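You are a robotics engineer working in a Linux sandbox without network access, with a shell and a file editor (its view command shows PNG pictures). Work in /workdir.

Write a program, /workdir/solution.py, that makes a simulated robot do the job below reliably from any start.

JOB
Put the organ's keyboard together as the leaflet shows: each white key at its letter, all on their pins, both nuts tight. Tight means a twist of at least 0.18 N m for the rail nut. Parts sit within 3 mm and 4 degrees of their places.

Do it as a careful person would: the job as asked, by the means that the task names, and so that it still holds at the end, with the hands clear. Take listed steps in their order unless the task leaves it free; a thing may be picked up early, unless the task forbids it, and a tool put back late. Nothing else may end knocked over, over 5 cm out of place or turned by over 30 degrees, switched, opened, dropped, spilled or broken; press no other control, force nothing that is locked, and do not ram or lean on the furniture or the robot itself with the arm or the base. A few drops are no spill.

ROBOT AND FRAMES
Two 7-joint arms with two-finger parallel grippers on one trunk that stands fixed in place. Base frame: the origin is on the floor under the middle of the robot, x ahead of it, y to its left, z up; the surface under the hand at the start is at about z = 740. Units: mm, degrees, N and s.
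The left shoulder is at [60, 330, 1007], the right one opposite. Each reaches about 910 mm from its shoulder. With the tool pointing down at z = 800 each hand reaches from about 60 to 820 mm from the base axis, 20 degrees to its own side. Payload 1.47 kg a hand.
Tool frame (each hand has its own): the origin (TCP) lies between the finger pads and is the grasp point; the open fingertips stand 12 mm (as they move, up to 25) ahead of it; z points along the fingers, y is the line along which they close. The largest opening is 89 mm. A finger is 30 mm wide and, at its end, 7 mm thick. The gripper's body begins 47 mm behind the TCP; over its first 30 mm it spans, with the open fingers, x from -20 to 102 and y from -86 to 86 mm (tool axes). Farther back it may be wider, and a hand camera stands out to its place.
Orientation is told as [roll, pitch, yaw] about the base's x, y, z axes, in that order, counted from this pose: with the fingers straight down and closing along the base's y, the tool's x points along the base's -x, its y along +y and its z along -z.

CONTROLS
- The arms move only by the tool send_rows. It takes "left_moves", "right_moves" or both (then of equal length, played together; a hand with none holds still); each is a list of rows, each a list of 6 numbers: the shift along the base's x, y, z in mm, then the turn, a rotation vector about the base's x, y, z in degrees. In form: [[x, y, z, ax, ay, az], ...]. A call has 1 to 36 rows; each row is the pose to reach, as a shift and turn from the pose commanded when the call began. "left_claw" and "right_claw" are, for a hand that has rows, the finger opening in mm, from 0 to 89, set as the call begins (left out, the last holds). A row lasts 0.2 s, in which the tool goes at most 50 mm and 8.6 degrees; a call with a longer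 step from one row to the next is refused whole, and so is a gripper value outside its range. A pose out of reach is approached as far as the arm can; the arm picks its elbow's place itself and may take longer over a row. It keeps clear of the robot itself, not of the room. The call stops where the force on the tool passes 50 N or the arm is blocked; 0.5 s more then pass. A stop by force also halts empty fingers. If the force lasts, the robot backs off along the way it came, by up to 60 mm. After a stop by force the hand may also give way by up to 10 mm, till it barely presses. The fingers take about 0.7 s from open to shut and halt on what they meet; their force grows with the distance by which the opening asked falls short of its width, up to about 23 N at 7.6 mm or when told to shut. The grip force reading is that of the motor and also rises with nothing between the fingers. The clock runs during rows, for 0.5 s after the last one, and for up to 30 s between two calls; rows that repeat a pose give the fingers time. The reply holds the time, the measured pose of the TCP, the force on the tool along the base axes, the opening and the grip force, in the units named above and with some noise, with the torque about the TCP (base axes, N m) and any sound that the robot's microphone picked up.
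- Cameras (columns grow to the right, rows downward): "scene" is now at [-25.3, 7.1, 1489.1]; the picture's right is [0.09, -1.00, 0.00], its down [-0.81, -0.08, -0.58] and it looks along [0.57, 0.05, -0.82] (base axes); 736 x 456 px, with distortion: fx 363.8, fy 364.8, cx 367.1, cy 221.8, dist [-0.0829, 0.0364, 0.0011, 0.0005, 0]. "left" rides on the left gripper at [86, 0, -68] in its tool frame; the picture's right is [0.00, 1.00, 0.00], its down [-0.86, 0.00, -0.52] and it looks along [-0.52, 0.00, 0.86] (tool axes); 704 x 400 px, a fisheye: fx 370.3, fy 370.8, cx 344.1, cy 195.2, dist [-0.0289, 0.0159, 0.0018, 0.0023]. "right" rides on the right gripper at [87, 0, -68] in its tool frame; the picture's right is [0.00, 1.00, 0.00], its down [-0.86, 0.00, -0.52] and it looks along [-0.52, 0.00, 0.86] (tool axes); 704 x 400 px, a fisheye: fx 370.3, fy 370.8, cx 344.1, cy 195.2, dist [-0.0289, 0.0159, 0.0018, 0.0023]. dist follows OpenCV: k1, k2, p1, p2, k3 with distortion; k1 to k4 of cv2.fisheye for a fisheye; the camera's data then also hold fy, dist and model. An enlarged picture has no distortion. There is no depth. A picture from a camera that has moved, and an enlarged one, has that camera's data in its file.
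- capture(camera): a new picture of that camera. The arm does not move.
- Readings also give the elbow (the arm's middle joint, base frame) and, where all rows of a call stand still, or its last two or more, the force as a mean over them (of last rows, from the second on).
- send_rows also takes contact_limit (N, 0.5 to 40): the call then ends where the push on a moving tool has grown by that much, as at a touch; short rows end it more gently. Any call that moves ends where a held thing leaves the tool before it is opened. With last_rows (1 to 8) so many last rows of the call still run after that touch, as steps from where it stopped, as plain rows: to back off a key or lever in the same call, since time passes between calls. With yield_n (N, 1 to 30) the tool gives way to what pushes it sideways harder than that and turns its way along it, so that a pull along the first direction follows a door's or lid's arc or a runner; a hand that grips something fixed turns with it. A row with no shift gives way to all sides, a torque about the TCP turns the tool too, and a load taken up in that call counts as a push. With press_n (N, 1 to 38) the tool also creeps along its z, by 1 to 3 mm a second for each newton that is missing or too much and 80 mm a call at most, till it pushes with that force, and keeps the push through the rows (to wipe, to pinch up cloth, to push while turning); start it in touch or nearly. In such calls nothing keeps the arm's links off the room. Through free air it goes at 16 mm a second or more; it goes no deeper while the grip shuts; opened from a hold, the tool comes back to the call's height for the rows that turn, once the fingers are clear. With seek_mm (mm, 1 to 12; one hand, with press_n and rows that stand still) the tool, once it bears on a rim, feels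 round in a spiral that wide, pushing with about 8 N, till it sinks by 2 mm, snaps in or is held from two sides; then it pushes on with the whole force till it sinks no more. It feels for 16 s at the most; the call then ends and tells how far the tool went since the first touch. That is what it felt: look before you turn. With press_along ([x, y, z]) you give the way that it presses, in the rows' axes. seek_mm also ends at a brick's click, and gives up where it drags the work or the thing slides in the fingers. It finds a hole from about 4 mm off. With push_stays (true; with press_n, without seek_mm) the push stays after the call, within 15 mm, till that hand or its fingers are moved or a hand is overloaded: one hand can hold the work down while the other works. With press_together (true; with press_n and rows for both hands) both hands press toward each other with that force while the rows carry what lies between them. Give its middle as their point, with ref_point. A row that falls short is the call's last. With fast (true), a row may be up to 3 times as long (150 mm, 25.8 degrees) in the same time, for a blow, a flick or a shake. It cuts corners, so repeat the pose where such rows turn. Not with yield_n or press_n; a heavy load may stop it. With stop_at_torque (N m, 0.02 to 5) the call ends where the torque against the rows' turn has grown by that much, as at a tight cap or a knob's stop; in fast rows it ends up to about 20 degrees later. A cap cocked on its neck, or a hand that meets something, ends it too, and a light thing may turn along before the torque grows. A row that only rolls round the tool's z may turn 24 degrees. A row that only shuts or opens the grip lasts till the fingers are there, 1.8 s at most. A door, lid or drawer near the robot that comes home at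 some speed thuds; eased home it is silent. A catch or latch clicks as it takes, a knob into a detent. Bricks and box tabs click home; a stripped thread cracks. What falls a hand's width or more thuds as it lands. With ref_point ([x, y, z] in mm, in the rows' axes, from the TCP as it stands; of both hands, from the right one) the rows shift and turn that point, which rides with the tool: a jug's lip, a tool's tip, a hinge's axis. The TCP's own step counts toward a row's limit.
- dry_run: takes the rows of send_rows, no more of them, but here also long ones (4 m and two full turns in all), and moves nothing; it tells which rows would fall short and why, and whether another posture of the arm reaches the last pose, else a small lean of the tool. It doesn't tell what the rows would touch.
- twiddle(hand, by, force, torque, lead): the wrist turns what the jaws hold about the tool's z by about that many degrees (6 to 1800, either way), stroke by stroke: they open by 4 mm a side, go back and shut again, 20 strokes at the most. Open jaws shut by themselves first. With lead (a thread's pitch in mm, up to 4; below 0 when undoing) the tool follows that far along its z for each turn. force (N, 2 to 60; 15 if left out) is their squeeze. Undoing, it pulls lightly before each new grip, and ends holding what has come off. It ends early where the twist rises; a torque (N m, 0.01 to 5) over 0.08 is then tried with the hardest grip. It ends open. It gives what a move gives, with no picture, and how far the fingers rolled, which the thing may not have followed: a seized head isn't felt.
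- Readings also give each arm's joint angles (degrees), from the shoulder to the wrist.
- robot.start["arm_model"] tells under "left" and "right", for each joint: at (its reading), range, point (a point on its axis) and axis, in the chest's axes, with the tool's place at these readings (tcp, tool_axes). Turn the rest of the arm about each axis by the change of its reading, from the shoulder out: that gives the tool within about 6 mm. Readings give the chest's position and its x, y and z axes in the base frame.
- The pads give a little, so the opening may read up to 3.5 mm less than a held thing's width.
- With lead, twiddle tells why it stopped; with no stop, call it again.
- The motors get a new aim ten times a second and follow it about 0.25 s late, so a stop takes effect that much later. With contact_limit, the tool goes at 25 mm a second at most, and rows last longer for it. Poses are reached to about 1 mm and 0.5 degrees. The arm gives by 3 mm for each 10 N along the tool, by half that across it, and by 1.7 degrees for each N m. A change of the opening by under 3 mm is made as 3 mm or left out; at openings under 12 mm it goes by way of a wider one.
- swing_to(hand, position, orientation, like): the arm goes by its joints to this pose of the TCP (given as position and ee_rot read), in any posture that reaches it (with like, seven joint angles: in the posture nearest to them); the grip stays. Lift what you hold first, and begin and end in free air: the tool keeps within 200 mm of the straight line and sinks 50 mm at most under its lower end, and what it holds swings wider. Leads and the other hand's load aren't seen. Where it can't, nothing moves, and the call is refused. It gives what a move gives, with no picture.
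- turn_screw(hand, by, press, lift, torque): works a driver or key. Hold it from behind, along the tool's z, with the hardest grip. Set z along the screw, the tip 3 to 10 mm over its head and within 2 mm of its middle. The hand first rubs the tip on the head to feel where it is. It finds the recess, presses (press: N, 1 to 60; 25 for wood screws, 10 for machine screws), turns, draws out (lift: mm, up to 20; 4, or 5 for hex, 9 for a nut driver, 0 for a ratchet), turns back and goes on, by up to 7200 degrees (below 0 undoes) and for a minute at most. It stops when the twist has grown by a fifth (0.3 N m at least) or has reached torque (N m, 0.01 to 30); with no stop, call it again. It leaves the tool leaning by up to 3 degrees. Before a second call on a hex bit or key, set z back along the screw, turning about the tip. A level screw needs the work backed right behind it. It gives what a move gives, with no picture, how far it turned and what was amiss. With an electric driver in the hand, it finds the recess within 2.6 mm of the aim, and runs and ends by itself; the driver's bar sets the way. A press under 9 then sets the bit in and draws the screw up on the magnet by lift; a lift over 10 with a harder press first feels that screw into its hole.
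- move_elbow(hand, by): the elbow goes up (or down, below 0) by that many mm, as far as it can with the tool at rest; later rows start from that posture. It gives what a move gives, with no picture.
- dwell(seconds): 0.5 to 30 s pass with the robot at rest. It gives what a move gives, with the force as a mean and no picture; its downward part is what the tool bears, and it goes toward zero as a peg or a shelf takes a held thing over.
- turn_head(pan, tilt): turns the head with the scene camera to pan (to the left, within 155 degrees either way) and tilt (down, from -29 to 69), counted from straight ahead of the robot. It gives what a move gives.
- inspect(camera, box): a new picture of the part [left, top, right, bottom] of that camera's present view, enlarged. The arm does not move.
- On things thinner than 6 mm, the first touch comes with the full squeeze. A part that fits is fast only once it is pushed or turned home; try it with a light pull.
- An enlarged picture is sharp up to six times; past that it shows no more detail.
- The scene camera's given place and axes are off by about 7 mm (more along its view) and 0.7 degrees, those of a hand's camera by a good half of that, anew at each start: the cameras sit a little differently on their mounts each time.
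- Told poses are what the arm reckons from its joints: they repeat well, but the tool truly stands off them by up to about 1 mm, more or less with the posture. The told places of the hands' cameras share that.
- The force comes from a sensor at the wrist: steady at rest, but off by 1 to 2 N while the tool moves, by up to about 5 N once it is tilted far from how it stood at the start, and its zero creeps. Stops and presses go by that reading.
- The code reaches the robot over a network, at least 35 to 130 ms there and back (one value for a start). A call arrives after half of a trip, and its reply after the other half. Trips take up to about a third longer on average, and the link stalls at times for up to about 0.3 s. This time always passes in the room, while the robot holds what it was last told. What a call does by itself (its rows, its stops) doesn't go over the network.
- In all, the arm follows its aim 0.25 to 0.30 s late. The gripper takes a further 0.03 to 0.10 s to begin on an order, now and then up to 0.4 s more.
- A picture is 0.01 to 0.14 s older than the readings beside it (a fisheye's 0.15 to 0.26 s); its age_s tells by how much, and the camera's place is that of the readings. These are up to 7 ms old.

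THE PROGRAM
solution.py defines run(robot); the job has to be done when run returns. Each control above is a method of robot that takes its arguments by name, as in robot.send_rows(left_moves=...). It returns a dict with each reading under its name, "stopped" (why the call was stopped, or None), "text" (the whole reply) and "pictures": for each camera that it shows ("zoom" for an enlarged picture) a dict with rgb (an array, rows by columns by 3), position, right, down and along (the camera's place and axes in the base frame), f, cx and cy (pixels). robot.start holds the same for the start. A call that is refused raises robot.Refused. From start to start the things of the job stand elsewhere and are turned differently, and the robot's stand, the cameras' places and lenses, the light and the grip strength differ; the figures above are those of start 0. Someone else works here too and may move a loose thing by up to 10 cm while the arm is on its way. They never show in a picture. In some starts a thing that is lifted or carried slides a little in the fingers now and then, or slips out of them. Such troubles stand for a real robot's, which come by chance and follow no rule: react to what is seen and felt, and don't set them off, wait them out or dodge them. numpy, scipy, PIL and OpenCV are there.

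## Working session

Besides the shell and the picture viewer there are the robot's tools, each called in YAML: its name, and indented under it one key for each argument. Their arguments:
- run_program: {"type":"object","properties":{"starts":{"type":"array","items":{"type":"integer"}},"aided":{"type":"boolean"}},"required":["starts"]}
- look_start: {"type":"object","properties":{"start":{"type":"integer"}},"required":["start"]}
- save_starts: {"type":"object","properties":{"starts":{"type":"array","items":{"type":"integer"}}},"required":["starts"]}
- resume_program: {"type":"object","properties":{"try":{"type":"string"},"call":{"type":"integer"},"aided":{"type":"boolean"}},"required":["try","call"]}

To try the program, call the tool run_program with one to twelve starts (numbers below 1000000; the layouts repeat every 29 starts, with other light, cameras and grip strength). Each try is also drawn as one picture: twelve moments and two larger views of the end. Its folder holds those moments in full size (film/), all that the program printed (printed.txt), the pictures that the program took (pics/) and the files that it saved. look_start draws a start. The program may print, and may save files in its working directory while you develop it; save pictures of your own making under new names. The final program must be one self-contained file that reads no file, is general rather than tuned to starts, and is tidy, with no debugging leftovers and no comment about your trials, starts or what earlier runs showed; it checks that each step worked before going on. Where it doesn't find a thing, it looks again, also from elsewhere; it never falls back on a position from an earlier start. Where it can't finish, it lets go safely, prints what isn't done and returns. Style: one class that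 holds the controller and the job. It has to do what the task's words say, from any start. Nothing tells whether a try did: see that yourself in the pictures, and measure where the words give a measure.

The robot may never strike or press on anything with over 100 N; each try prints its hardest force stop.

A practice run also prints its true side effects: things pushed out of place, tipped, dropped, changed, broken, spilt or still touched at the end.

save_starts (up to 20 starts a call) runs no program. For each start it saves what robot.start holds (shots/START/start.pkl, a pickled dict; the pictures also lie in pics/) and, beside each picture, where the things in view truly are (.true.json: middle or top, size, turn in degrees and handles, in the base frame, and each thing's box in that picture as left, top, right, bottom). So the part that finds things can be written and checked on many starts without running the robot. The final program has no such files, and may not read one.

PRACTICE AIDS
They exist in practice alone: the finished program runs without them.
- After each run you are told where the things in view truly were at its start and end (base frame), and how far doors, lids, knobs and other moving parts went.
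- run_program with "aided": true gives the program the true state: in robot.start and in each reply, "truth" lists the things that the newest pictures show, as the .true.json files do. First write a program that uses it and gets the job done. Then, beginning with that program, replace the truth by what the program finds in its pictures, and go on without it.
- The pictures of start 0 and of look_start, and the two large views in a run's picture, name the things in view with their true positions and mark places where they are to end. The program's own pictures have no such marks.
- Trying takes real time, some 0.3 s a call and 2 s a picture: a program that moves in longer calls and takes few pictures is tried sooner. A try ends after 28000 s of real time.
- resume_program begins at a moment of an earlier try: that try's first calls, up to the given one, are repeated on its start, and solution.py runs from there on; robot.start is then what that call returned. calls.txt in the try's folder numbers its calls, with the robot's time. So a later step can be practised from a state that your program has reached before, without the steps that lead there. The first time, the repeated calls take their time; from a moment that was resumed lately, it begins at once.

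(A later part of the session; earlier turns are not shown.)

```bash
cd /workdir; wc -l src/*; cat src/a_geometry.py src/b_models.py
```

```text
   88 src/a_geometry.py
  206 src/b_models.py
  156 src/c_vision.py
  172 src/d_finding.py
   64 src/e_plan.py
  603 src/f_job.py
 1289 total
"""Assembles the organ's keyboard: white keys, black keys, front strip, rail and two nuts.

The head camera finds the parts, the hand cameras measure them by fitting edge models to the
pictures, and every part is checked on its seat before the next one is fetched.
Poses are 4 x 4 matrices; units are mm, degrees, N and N m.
"""
import functools
import itertools
from types import SimpleNamespace as Record

import cv2
import numpy as np
from scipy import ndimage, optimize
from scipy.spatial import ConvexHull
from scipy.spatial.transform import Rotation

Trouble = RuntimeError


# ---------------------------------------------------------------- geometry

def frame(shift=(0, 0, 0), turn=(0, 0, 0)):
    pose = np.eye(4)
    pose[:3, :3] = Rotation.from_rotvec(turn, degrees=True).as_matrix()
    pose[:3, 3] = shift
    return pose


def flat(x=0.0, y=0.0, z=0.0, yaw=0.0):
    return frame((x, y, z), (0, 0, yaw))


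def from_axes(position, x_axis, y_axis, z_axis):
    u, _, vt = np.linalg.svd(np.array([x_axis, y_axis, z_axis], float).T)
    pose = frame(position)
    pose[:3, :3] = u @ vt
    return pose


def inverse(pose):
    return np.linalg.inv(pose)


def carry(pose, points):
    return np.asarray(points, float) @ pose[:3, :3].T + pose[:3, 3]


def shifted(pose, shift):
    return frame(shift) @ pose


def raised(pose, height):
    return shifted(pose, (0, 0, height))


def turn_of(pose):
    return Rotation.from_matrix(pose[:3, :3]).as_rotvec(degrees=True)


def yaw_of(pose):
    return np.degrees(np.arctan2(pose[1, 0], pose[0, 0]))


def step_between(start, end):
    """Shift and rotation vector from start to end, in the base's axes."""
    return np.r_[end[:3, 3] - start[:3, 3], turn_of(end @ inverse(start))]


def apart(first, second):
    step = step_between(first, second)
    return np.linalg.norm(step[:3]), np.linalg.norm(step[3:])


def nudged(pose, change, pivot):
    """The pose after a small shift and a turn about pivot, all in its own axes."""
    return pose @ frame(pivot + change[:3], change[3:]) @ frame(-pivot)


def unit(vector):
    return vector / np.linalg.norm(vector, axis=-1, keepdims=True)


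def span(low, high, step):
    return np.linspace(low, high, int(np.ceil((high - low) / step)) + 1)


def around(reach, step):
    return span(-reach, reach, step)


# ---------------------------------------------------------------- models

def ring(outline, z):
    return np.c_[np.array(outline, float), np.full(len(outline), z)]


def rectangle(x0, x1, y0, y1):
    return [(x0, y0), (x1, y0), (x1, y1), (x0, y1)]


def polygon(x, y, radius, sides=12):
    angles = (np.arange(sides) + 0.5) * 2 * np.pi / sides
    return np.c_[x + radius * np.cos(angles), y + radius * np.sin(angles)]


def loop(points):
    return list(zip(points, np.roll(points, -1, axis=0)))


def prism(outline, z0, z1):
    low, high = ring(outline, z0), ring(outline, z1)
    return loop(low) + loop(high) + list(zip(low, high))


def block(x0, x1, y0, y1, z0, z1):
    return np.r_[ring(rectangle(x0, x1, y0, y1), z0), ring(rectangle(x0, x1, y0, y1), z1)]


def make_shape(edges, solids, spacing=4.0):
    """Edge points to fit, convex solids that hide things, and boxes and points that collide."""
    points, directions = [np.zeros((0, 3))], [np.zeros((0, 3))]
    for start, end in edges:
        length = np.linalg.norm(end - start)
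        if length > 1:
            count = max(1, round(1.6 * np.sqrt(length)))
            points.append(np.linspace(start, end, count + 2)[1:-1])
            directions.append(np.tile((end - start) / length, (count, 1)))
    low = np.array([solid.min(0) for solid in solids])
    high = np.array([solid.max(0) for solid in solids])
    cloud = [ring(list(itertools.product(span(a[0], b[0], spacing), span(a[1], b[1], spacing))), b[2])
             for a, b in zip(low, high)]
    return Record(points=np.concatenate(points), directions=np.concatenate(directions),
                  solids=solids, planes=[ConvexHull(solid).equations for solid in solids],
                  centres=(low + high) / 2, halves=(high - low) / 2, corners=np.concatenate(solids),
                  middle=(low.min(0) + high.max(0)) / 2, size=high.max(0) - low.min(0),
                  cloud=np.concatenate(cloud))


def white_key(head_middle, tail):
    """Origin under the rear hole, x from head to tail; tail is half the tail's width."""
    right, left = head_middle - 11.25, head_middle + 11.25
    outline = np.array([(-161, right), (-111.7, right), (-111.7, -tail), (10, -tail),
                        (10, tail), (-111.7, tail), (-111.7, left), (-161, left)])
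    wood = ring([(-26.5, -tail), (10, -tail), (10, tail), (-26.5, tail)], 17.7)
    edges = (loop(ring(np.minimum(outline, (-26.5, 99)), 18.4)) + loop(ring(outline, 0))
             + list(zip(ring(outline, 0), ring(outline, 17.7))) + list(zip(wood, wood[1:]))
             + loop(ring(rectangle(-2.4, 2.4, -2, 2), 17.7)))
    return make_shape(edges, [block(-161, -111.7, right, left, 0, 18.4),
                              block(-161, -26.5, -tail, tail, 0, 18.4),
                              block(-30, 10, -tail, tail, 0, 17.7)])


def black_key():
    foot, top = ring(rectangle(-110.2, -27.8, -5.3, 5.3), 17.8), ring(rectangle(-106, -28, -4.95, 4.95), 28.9)
    edges = (prism(rectangle(-110, 9.8, -5.87, 5.87), 0, 17.8) + loop(top) + list(zip(foot, top))
             + loop(ring(rectangle(-2.5, 2.5, -2.2, 2.2), 17.8)))
    return make_shape(edges, [block(-110, 9.8, -5.87, 5.87, 0, 17.8), np.r_[foot, top]])


def rail():
    edges = prism(rectangle(-126, 126, -8.8, 8.8), 0, 11.7)
    for x in (-112.3, 112.3):
        edges += loop(ring(polygon(x, 0, 4.1), 11.7))
    return make_shape(edges, [block(-126, 126, -8.8, 8.8, 0, 11.7)])


def strip():
    return make_shape(prism(rectangle(-110, 110, -5, 5), 0, 22), [block(-110, 110, -5, 5, 0, 22)])


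def nut():
    knob, collar = polygon(0, 0, 12.7), polygon(0, 0, 6)
    edges = loop(ring(knob, 5)) + loop(ring(knob, 16)) + loop(ring(polygon(0, 0, 3.1), 16))
    return make_shape(edges, [np.r_[ring(knob, 5), ring(knob, 16)], np.r_[ring(collar, 0), ring(collar, 5)]])


def bed():
    """Origin at table level under the middle of the rear pins, x away from the player."""
    edges = prism(rectangle(-183.6, 29.4, -127.6, 127.6), 0, 12)
    solids = [block(-183.6, 29.4, -127.6, 127.6, 0, 12)]
    for x0, x1 in ((-156, -76), (-14.5, 14)):
        edges += loop(ring(rectangle(x0, x1, -96, 96), FELT))
        solids.append(block(x0, x1, -96, 96, 12, FELT))
    front_post = [(-181.8, 98.5), (-174.6, 98.5), (-174.6, 110.7), (-163.3, 110.7),
                  (-163.3, 98.5), (-156.2, 98.5), (-156.2, 125.8), (-181.8, 125.8)]
    for side in (1, -1):
        edges += prism(np.multiply(front_post, (1, side)), 12, 34.4)
        edges += prism(np.multiply(rectangle(-31.7, 15.7, 98.7, 125.7), (1, side)), 12, POST_TOP)
        solids += [solid * (1, side, 1) for solid in (
            block(-181.8, -174.6, 98.5, 125.8, 12, 34.4), block(-163.3, -156.2, 98.5, 125.8, 12, 34.4),
            block(-181.8, -156.2, 110.7, 125.8, 12, 34.4), block(-31.7, 15.7, 98.7, 125.7, 12, POST_TOP),
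            block(STUD_X - 3, STUD_X + 3, STUD_Y - 3, STUD_Y + 3, POST_TOP, STUD_TOP))]
    shape = make_shape(edges, solids, spacing=6)
    shape.cloud = np.r_[shape.cloud, ring([(0, y) for y in around(87, 4)], PIN_TOP),
                        [(STUD_X, y, z) for y in (-STUD_Y, STUD_Y) for z in span(POST_TOP, STUD_TOP, 5)]]
    return shape


def leaflet():
    """Origin in the middle of its foot; it leans back along x."""
    face = np.array([(0, -210, 0), (0, 210, 0), (148, 210, 258), (148, -210, 258)], float)
    shape = make_shape(loop(face), [np.r_[face, face + (3, 0, 0)]], spacing=500)
    shape.cloud = np.array([(148 * u, y, 258 * u) for u in span(0, 1, 0.035) for y in around(210, 10)])
    return shape


def tips_ahead(opening):
    """How far the fingertips stand ahead of the TCP."""
    return np.sqrt(60 ** 2 - (opening / 2 - 7.5) ** 2) - 34.9


@functools.lru_cache(maxsize=None)
def gripper(opening):
    tip, pad = tips_ahead(opening), opening / 2
    finger = [block(-15, 15, pad, pad + 7.5, tip - 9, tip), block(-15, 15, pad, pad + 13, tip - 25, tip - 9),
              block(-15, 15, pad, pad + 26, tip - 45, tip - 25), block(-20, 20, pad, pad + 45, -77, -20)]
    body = [block(-30, 30, -60, 60, -200, -47), block(65, 108, -22, 22, -105, -47),
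            block(-65, -30, -22, 22, -122, -78), block(-50, 50, -50, 50, -300, -120)]
    shape = make_shape([], finger + [solid * (1, -1, 1) for solid in finger] + body, spacing=500)
    shape.planes = shape.planes[:9]
    return shape


TABLE = 740.0
FELT, PIN_TOP, POST_TOP, RAIL_TOP, THREAD_TOP, STUD_TOP = 21.5, 46.5, 41.6, 53.3, 60.0, 73.5
STUD_X, STUD_Y = -15.9, 111.9
BED, LEAFLET = bed(), leaflet()

# White keys by letter: y of the rear pin and half the tail's width. The shape tells the letter.
WHITE_KEYS = {'C': (86.78, 6.73), 'D': (58.75, 6.73), 'E': (30.72, 6.73), 'F': (16.85, 6.15),
              'G': (-10.04, 6.15), 'A': (-36.95, 6.15), 'B': (-63.85, 6.15), 'wide C': (-82.25, 11.25)}
BLACK_PINS = (72.76, 44.74, 3.4, -23.5, -50.4)

# Each kind of part: its shape, width and top where it is held, and where along it that may be.
KINDS = {name: Record(shape=white_key(82.25 - 23.5 * place - pin, tail), width=2 * tail, top=18.4,
                      holds=(-80, -68, -92, -55, -42, -25, -8))
         for place, (name, (pin, tail)) in enumerate(WHITE_KEYS.items())}
KINDS.update(
    black=Record(shape=black_key(), width=10.5, top=28.9, holds=(-60, -72, -46, -88)),
    strip=Record(shape=strip(), width=10, top=22, holds=(0, 25, -25, 50, -50, 75, -75, 95, -95)),
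    rail=Record(shape=rail(), width=17.6, top=11.7, holds=(0, 25, -25, 50, -50, 75, -75, 105, -105)),
    nut=Record(shape=nut(), width=24.6, top=16, holds=(0,)))


# ---------------------------------------------------------------- the arms

SHOULDERS = {'left': np.array([60, 330, 1007.0]), 'right': np.array([60, -330, 1007.0])}
DOWN = np.diag([-1.0, 1.0, -1.0, 1.0])
HAND_CAMERA = from_axes((86, 0, -68), (0, 1, 0), (-0.8565, 0, -0.516), (-0.516, 0, 0.8565))
MOST_STRETCH, MOST_TWIST = 646, 166


def arm_plane(hand, position, pointing):
    """The outward direction across the tool, and how far the arm is stretched."""
    wrist = position - 247 * pointing - SHOULDERS[hand]
    along = wrist @ pointing
    across = wrist - along * pointing
    return unit(across), np.hypot(along, np.linalg.norm(across) - 76)


def twist_of(hand, tool):
    """The last joint's share of a tool pose: 0 with the camera outward."""
    outward, _ = arm_plane(hand, tool[:3, 3], tool[:3, 2])
    return np.degrees(np.arctan2(np.cross(outward, tool[:3, 0]) @ tool[:3, 2], outward @ tool[:3, 0]))


def stretch_of(hand, tool):
    return arm_plane(hand, tool[:3, 3], tool[:3, 2])[1]


def reaches(hand, tool, spare=6):
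    return stretch_of(hand, tool) < MOST_STRETCH - spare and abs(twist_of(hand, tool)) < MOST_TWIST - spare


def tool_pose(hand, position, pointing, twist):
    outward, _ = arm_plane(hand, position, pointing)
    x_axis = Rotation.from_rotvec(pointing * twist, degrees=True).apply(outward)
    return from_axes(position, x_axis, np.cross(pointing, x_axis), pointing)


def glide(hand, start, end, stride=40.0, first_twist=None):
    """Poses along a straight way, turning the wrist through the middle of its range."""
    twists = twist_of(hand, start) if first_twist is None else first_twist, twist_of(hand, end)
    count = max(1, int(np.ceil(apart(start, end)[0] / stride)))
    while True:
        poses = [start]
        for u in np.arange(1, count) / count:
            blend = start * (1 - u) + end * u
            poses.append(tool_pose(hand, blend[:3, 3], unit(blend[:3, 2]), np.interp(u, (0, 1), twists)))
        poses.append(end)
        widest = max(apart(a, b)[1] for a, b in zip(poses, poses[1:]))
        if widest < 8:
            return poses[1:]
        count = max(count + 1, int(count * widest / 8))
```

```bash
cd /workdir; cat src/c_vision.py src/d_finding.py
```

```text
# ---------------------------------------------------------------- fitting models to pictures

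def make_view(picture):
    return Record(rgb=np.asarray(picture['rgb'], np.float32), f=picture['f'],
                  centre=np.array([picture['cx'], picture['cy']]),
                  pose=from_axes(picture['position'], picture['right'], picture['down'], picture['along']))


def stitch(views, f):
    """One picture from several that were taken from one place; later ones lie on top."""
    whole = views[0]
    size = np.ceil(np.array(whole.rgb.shape[1::-1]) * f / whole.f).astype(int)
    result = Record(rgb=np.zeros((size[1], size[0], 3), np.float32), f=f,
                    centre=whole.centre * f / whole.f, pose=whole.pose)
    for view in views:
        warp = np.c_[np.eye(2) * f / view.f, result.centre - view.centre * f / view.f]
        inside = np.pad(np.ones(np.subtract(view.rgb.shape[:2], 6), np.uint8), 3)
        covered = cv2.warpAffine(inside, warp, size, flags=cv2.INTER_NEAREST) > 0
        result.rgb[covered] = cv2.warpAffine(view.rgb, warp, size, flags=cv2.INTER_CUBIC)[covered]
    result.rgb.clip(0, 255, out=result.rgb)
    return result


def to_pixels(view, in_camera):
    return view.f * in_camera[..., :2] / np.maximum(in_camera[..., 2:], 1) + view.centre


def project(view, points):
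    return to_pixels(view, carry(inverse(view.pose), points))


def on_level(view, pixels, z):
    rays = np.c_[(np.asarray(pixels, float) - view.centre) / view.f, np.ones(len(pixels))] @ view.pose[:3, :3].T
    return view.pose[:3, 3] + rays * (z - view.pose[2, 3]) / np.minimum(rays[:, 2:], -1e-3)


def sample(image, pixels):
    pixels = pixels.astype(np.float32)
    return cv2.remap(image, pixels[..., 0], pixels[..., 1], cv2.INTER_LINEAR, borderMode=cv2.BORDER_REPLICATE)


def in_picture(view, pixels, border=0):
    return ((pixels >= border) & (pixels < np.subtract(view.rgb.shape[1::-1], border + 1))).all(-1)


def hidden(view, points, things):
    """Which points lie behind the solids of the things, given as (shape, pose)."""
    covered = np.zeros(len(points), bool)
    for shape, pose in things:
        back = inverse(pose)
        local, eye = carry(back, points), carry(back, view.pose[:3, 3])
        for planes in shape.planes:
            depth = local @ planes[:, :3].T + planes[:, 3] + 0.15
            slope = (eye - local) @ planes[:, :3].T
            cut = -depth / np.where(abs(slope) < 1e-9, 1e-9, slope)
            enter, leave = np.where(slope < 0, cut, 0).max(1), np.where(slope >= 0, cut, 1).min(1)
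            covered |= np.maximum(enter, 0) < np.minimum(leave, 1)
    return covered


def visible_edges(view, shape, pose, blockers):
    points = carry(pose, shape.points)
    seen = in_picture(view, project(view, points), 4) & (carry(inverse(view.pose), points)[:, 2] > 20)
    seen[seen] = ~hidden(view, points[seen], [(shape, pose), *blockers])
    return shape.points[seen], shape.directions[seen]


def edge_normals(view, to_camera, points, directions):
    pixels = to_pixels(view, carry(to_camera, points))
    tangents = unit(to_pixels(view, carry(to_camera, points + 0.1 * directions)) - pixels + 1e-12)
    return pixels, tangents, tangents[:, ::-1] * (1, -1)


def edge_maps(rgb, blur):
    """How edge-like each pixel is, for eight directions of the edge's normal."""
    smooth = cv2.GaussianBlur(rgb, (0, 0), 1)
    light = smooth.mean(2) + 25
    dx, dy = (cv2.Sobel(smooth, -1, *order, scale=1 / 8) for order in ((1, 0), (0, 1)))
    xx, xy, yy = (dx * dx).sum(2), (dx * dy).sum(2), (dy * dy).sum(2)
    strength = np.sqrt(xx + yy) / light
    strength = strength ** 2 / (strength ** 2 + 0.07 ** 2)
    angle = np.arctan2(2 * xy, xx - yy) / 2
    return np.array([cv2.GaussianBlur(strength * np.cos(angle - k * np.pi / 8) ** 12, (0, 0), blur)
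                     for k in range(8)], np.float32)


def search(view, shape, pose, blockers, offsets):
    """The pose whose edges match best among all combinations of six lists of offsets."""
    points, directions = visible_edges(view, shape, pose, blockers)
    if len(points) < 8:
        return pose
    every = slice(None, None, max(1, len(points) // 130))
    points, directions = points[every], directions[every]
    to_camera = inverse(view.pose) @ pose
    normals = edge_normals(view, to_camera, points, directions)[2]
    bins = np.rint(np.arctan2(normals[:, 1], normals[:, 0]) * 8 / np.pi).astype(int) % 8
    shifts = np.array(list(itertools.product(*offsets[:3])), float)
    turns = np.array(list(itertools.product(*offsets[3:])), float)
    moved = (shifts @ to_camera[:3, :3].T).astype(np.float32)[:, None]
    pixels = np.array([to_pixels(view, moved + carry(nudged(to_camera, np.r_[0, 0, 0, turn], shape.middle), points))
                       for turn in turns], np.float32)
    pixels = np.rint(pixels).clip(0, np.subtract(view.rgb.shape[1::-1], 1)).astype(np.int32)
    (left, top), (right, bottom) = pixels.min((0, 1, 2)), pixels.max((0, 1, 2))
    stride = max([np.diff(values[:2])[0] for values in offsets[:3] if len(values) > 1] + [1])
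    scale = view.f / np.linalg.norm(carry(to_camera, points.mean(0)))
    maps = edge_maps(view.rgb[top:bottom + 1, left:right + 1], max(1.0, 0.5 * stride * scale))
    scores = maps[bins, pixels[..., 1] - top, pixels[..., 0] - left].mean(2)
    turn, shift = np.unravel_index(scores.argmax(), scores.shape)
    return nudged(pose, np.r_[shifts[shift], turns[turn]], shape.middle)


def nearest_edges(view, pixels, tangents, normals, reach):
    """Sub-pixel distance along each normal to a picture edge, and that edge's weight."""
    steps = np.arange(-reach - 2, reach + 2.1, 0.5)
    across = pixels[:, None] + steps[:, None] * normals[:, None]
    profile = np.mean([sample(view.rgb, across + k * tangents[:, None]) for k in range(-2, 3)], axis=0)
    slope = 2 * np.linalg.norm(ndimage.gaussian_filter1d(profile, 1.4, axis=1, order=1), axis=2)
    contrast = slope / (ndimage.gaussian_filter1d(profile.mean(2), 3, axis=1) + 30)
    peaks = (slope >= np.roll(slope, 1, 1)) & (slope > np.roll(slope, -1, 1)) & (abs(steps) <= reach)
    merit = np.where(peaks & (contrast > 0.025), np.sqrt(contrast) * np.exp(-(steps / reach) ** 2), 0)
    row, best = np.arange(len(pixels)), merit.argmax(1).clip(1, len(steps) - 2)
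    before, peak, after = (slope[row, best + k] for k in (-1, 0, 1))
    distance = steps[best] + 0.25 * ((before - after) / np.minimum(before - 2 * peak + after, -1e-6)).clip(-1, 1)
    return distance, np.minimum(contrast[row, best] / 0.1, 1) * (merit.max(1) > 0)


def fit(view, shape, pose, blockers, leeway, reaches=(6, 4, 3, 2, 2), expected=None):
    """Refines a pose on the picture's edges. Leeway is its likely error from the expected pose.

    Returns the pose, the share of the visible model edges that the picture bears out,
    and how many edge points were visible.
    """
    expected = pose if expected is None else expected
    stiffness = np.diag(1 / np.square(leeway))
    for index, reach in enumerate((*reaches, 2)):
        if index in (0, len(reaches) - 1):
            points, directions = visible_edges(view, shape, pose, blockers)
        if len(points) < 8:
            return Record(pose=pose, support=0.0, seen=0)
        to_camera = inverse(view.pose) @ pose
        pixels, tangents, normals = edge_normals(view, to_camera, points, directions)
        distance, weight = nearest_edges(view, pixels, tangents, normals, reach)
        if index == len(reaches):
            return Record(pose=pose, support=np.mean(weight * np.exp(-(distance / 0.9) ** 2)), seen=len(points))
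        local = carry(to_camera, points)
        pull = np.c_[normals, -(normals * local[:, :2]).sum(1) / local[:, 2]] * view.f / local[:, 2:]
        pull = pull @ to_camera[:3, :3]
        jacobian = np.c_[pull, np.radians(np.cross(points - shape.middle, pull))]
        weight = weight / (1 + (distance / (0.25 * reach)) ** 2) / 1.5
        drift = inverse(pose) @ expected
        drift = np.r_[carry(drift, shape.middle) - shape.middle, turn_of(drift)]
        change = np.linalg.solve(stiffness + jacobian.T @ (jacobian * weight[:, None]),
                                 stiffness @ drift + jacobian.T @ (weight * distance))
        pose = nudged(pose, change, shape.middle)


# ---------------------------------------------------------------- finding things on the table

CELL = 3.0
GRID = np.stack(np.meshgrid(np.arange(150, 1250, CELL), np.arange(-900, 1000, CELL), indexing='ij'), -1)
PART_LEVEL = TABLE + 16
ON_TABLE = (8, 8, 1.5, 0.4, 0.4, 5)
STILL = (0,)


def top_view(view, z):
    points = np.dstack([GRID, np.full(GRID.shape[:2], z)])
    pixels = project(view, points)
    return sample(cv2.GaussianBlur(view.rgb, (0, 0), 1), pixels), in_picture(view, pixels)


def cells(points):
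    """Column and row of points in a top view."""
    return np.rint((np.asarray(points)[..., :2] - GRID[0, 0]) / CELL)[..., ::-1].astype(np.int32)


def blobs(mask, opening):
    """The connected pieces of a mask that are at least opening cells wide, largest first."""
    mask = cv2.morphologyEx(mask.astype(np.uint8), cv2.MORPH_OPEN, np.ones((opening, opening), np.uint8))
    count, labels, stats, _ = cv2.connectedComponentsWithStats(mask)
    return (labels == label for label in sorted(range(1, count), key=lambda label: -stats[label, 4]))


def shadow_of(view, things, z, margin):
    """The cells of a top view at height z that the things cover in the picture."""
    mask = np.zeros(GRID.shape[:2], np.uint8)
    for shape, pose in things:
        for solid in shape.solids:
            corners = on_level(view, project(view, carry(pose, solid)), z).clip(-5000, 5000)
            cv2.fillConvexPoly(mask, cv2.convexHull(cells(corners)), 1)
    return cv2.dilate(mask, np.ones((2 * margin + 1,) * 2, np.uint8)) > 0


def tones(rgb, seen):
    """Lightness and warmth as logarithms against the blue table top nearby, and where that top is."""
    logs = np.log(rgb + 8)
    light, warmth = logs.mean(2), logs[..., 0] - logs[..., 2]
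    bare = seen & (warmth < min(-0.05, 0.4 * np.percentile(warmth[seen], 10)))
    if bare.sum() < 100:
        raise Trouble('the table top is not in view')
    bare &= abs(light - np.median(light[bare])) < 0.9
    weight = cv2.blur(bare.astype(np.float32), (51, 51)) + 1e-3
    light, warmth = (tone - (cv2.blur(tone * bare, (51, 51)) + 1e-3 * np.median(tone[bare])) / weight
                     for tone in (light, warmth))
    return light, warmth, bare


def find_table(view):
    """The table top's lowest and highest x and y."""
    top = GRID[next(blobs(tones(*top_view(view, TABLE))[2], 5))]
    return np.percentile(top, 0.3, axis=0), np.percentile(top, 99.7, axis=0)


def find_bed(view):
    rgb, seen = top_view(view, TABLE + FELT)
    red = seen & (rgb[..., 0] > 2.2 * rgb[..., 1]) & (rgb[..., 0] > 50)
    red = cv2.morphologyEx(red.astype(np.uint8), cv2.MORPH_CLOSE, np.ones((5, 5), np.uint8))
    for felt in itertools.islice(blobs(red, 7), 6):
        (x, y), sides, angle = cv2.minAreaRect(GRID[felt].astype(np.float32))
        if abs(max(sides) - 190) < 30 and abs(min(sides) - 78) < 25:
            pose = flat(x, y, TABLE, (angle + 45) % 90 - 45) @ flat(116)
            pose = search(view, BED, pose, [], (around(9, 1.5), around(9, 1.5), around(12, 4), STILL, STILL, around(3, 1)))
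            found = fit(view, BED, pose, [], (10, 10, 10, 1, 1, 2))
            if found.support > 0.3:
                return found.pose
    raise Trouble('the organ is not in view')


def find_leaflet(view, bed_pose):
    rgb, seen = top_view(view, TABLE)
    light, warmth, _ = tones(rgb, seen)
    behind = (GRID[..., 0] > bed_pose[0, 3] - 80) & (abs(GRID[..., 1] - bed_pose[1, 3]) < 480)
    paper = (seen & behind & (light > 0.5) & (warmth < 0.9)).astype(np.uint8)
    paper = ndimage.binary_fill_holes(cv2.morphologyEx(paper, cv2.MORPH_CLOSE, np.ones((3, 3), np.uint8)))
    for sheet in itertools.islice(blobs(paper, 9), 2):
        points = GRID[sheet]
        left, right = (points[np.argmax(points @ (-1, side))] for side in (0.7, -0.7))
        pose = flat(*(left + right) / 2, TABLE, np.degrees(np.arctan2(right[0] - left[0], left[1] - right[1])))
        blockers = [(BED, bed_pose)]
        pose = search(view, LEAFLET, pose, blockers, (around(24, 3), around(24, 3), STILL, STILL, STILL, around(6, 1)))
        found = fit(view, LEAFLET, pose, blockers, (10, 10, 3, 0.5, 2, 3))
        if abs(np.linalg.norm(left - right) - LEAFLET.size[1]) < 70:
            return found.pose
    raise Trouble('the leaflet is not in view')


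def best_bar(evidence, length, width):
    """Where and how turned a bar covers most evidence: share, x, y, yaw."""
    best, half = (0, 0, 0, 0), int(length / 2 / CELL) + 2
    evidence = cv2.GaussianBlur(evidence.astype(np.float32), (0, 0), 1)
    for yaw in range(0, 180, 5) if length > 2 * width else STILL:
        along, across = np.tensordot(flat(yaw=-yaw)[:2, :2], np.mgrid[-half:half + 1, -half:half + 1] * CELL, 1)
        kernel = ((abs(along) <= length / 2) & (abs(across) <= width / 2)).astype(np.float32)
        _, share, _, (column, row) = cv2.minMaxLoc(cv2.filter2D(evidence, -1, kernel / kernel.sum()))
        best = max(best, (share, *GRID[row, column], yaw))
    return best


def match(view, names, middle, blockers, reach, leeway=ON_TABLE):
    """Fits each of the named kinds round a pose of their middle; best first."""
    along, across, swing = reach
    offsets = around(along, 1.5), around(across, 1.5), STILL, STILL, STILL, around(swing, 1.5)
    fits = []
    for name in names:
        shape = KINDS[name].shape
        pose = search(view, shape, middle @ frame(-shape.middle * (1, 1, 0)), blockers, offsets)
        found = fit(view, shape, pose, blockers, leeway)
        found.name = name
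        fits.append(found)
    return sorted(fits, key=lambda found: -found.support)


def middle_of(name, pose):
    return pose @ frame(KINDS[name].shape.middle * (1, 1, 0))


def solids_of(parts):
    return [(KINDS[part.name].shape, part.pose) for part in parts]


def find_alike(view, names, count, evidence, blockers):
    """Up to count parts of kinds that look alike, tried where the evidence for them is strongest."""
    length = min(KINDS[name].shape.size[0] for name in names)
    width = 20 if length < 50 else 11
    evidence, found = evidence.copy(), []
    for _ in range(2 * count + 3):
        share, x, y, yaw = best_bar(evidence, length, width)
        if share < (0.3 if len(found) < count else 0.8):
            break
        guesses = [flat(x, y, TABLE, yaw + turn) for turn in ((0, 180) if 100 < length < 200 else STILL)]
        reach = (30, 18, 4.5) if length > 200 else (15, 13.5, 6)
        best = max((match(view, names, guess, blockers + solids_of(found), reach)[0] for guess in guesses),
                   key=lambda each: each.support)
        covered = shadow_of(view, solids_of([best]), PART_LEVEL, 0)
        if best.support > 0.42 and covered.any() and evidence[covered].mean() > 0.25:
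            found.append(best)
            evidence[shadow_of(view, solids_of([best]), PART_LEVEL, 2)] = 0
        else:
            ends = cells(carry(guesses[0], [(-length / 2, 0, 0), (length / 2, 0, 0)])).tolist()
            cv2.line(evidence, *ends, 0, int(width / CELL) + 3)
    return sorted(found, key=lambda each: -each.support)[:count]


def ramp(tone, low, high):
    return np.clip((tone - low) / (high - low), 0, 1).astype(np.float32)


def find_parts(view, wanted, fixtures, table):
    """The loose parts in a picture, given the names wanted, and points on whatever else stands about."""
    rgb, seen = top_view(view, PART_LEVEL)
    light, warmth, _ = tones(rgb, seen)
    free = seen & ((GRID > table[0] + 15) & (GRID < table[1] - 15)).all(2) & ~shadow_of(view, fixtures, PART_LEVEL, 2)
    foreign = np.maximum(ramp(abs(light), 0.1, 0.5), ramp(abs(warmth), 0.08, 0.35))
    brown = ramp(warmth, 0.35, 0.65) * ramp(light, 0.4, 0.1)
    looks = ((WHITE_KEYS, ramp(light, 0.25, 0.55)), (('rail', 'strip'), brown),
             (('black',), foreign * (1 - 0.6 * brown) * ramp(light, 0.3, 0.1)), (('nut',), foreign))
    parts, bulky = [], np.zeros_like(free)
    for names, evidence in looks:
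        if 'nut' in names:
            bulky = functools.reduce(np.logical_or, blobs(free & (foreign > 0.7), 16), bulky)
            free &= ~ndimage.binary_dilation(bulky, iterations=6)
        alike = [name for name in wanted if name in names]
        if alike:
            parts += find_alike(view, sorted(set(alike)), len(alike), evidence * free, fixtures + solids_of(parts))
            free &= ~shadow_of(view, solids_of(parts), PART_LEVEL, 2)
    return parts, ring(GRID[::2, ::2][bulky[::2, ::2]], TABLE + 75)
```

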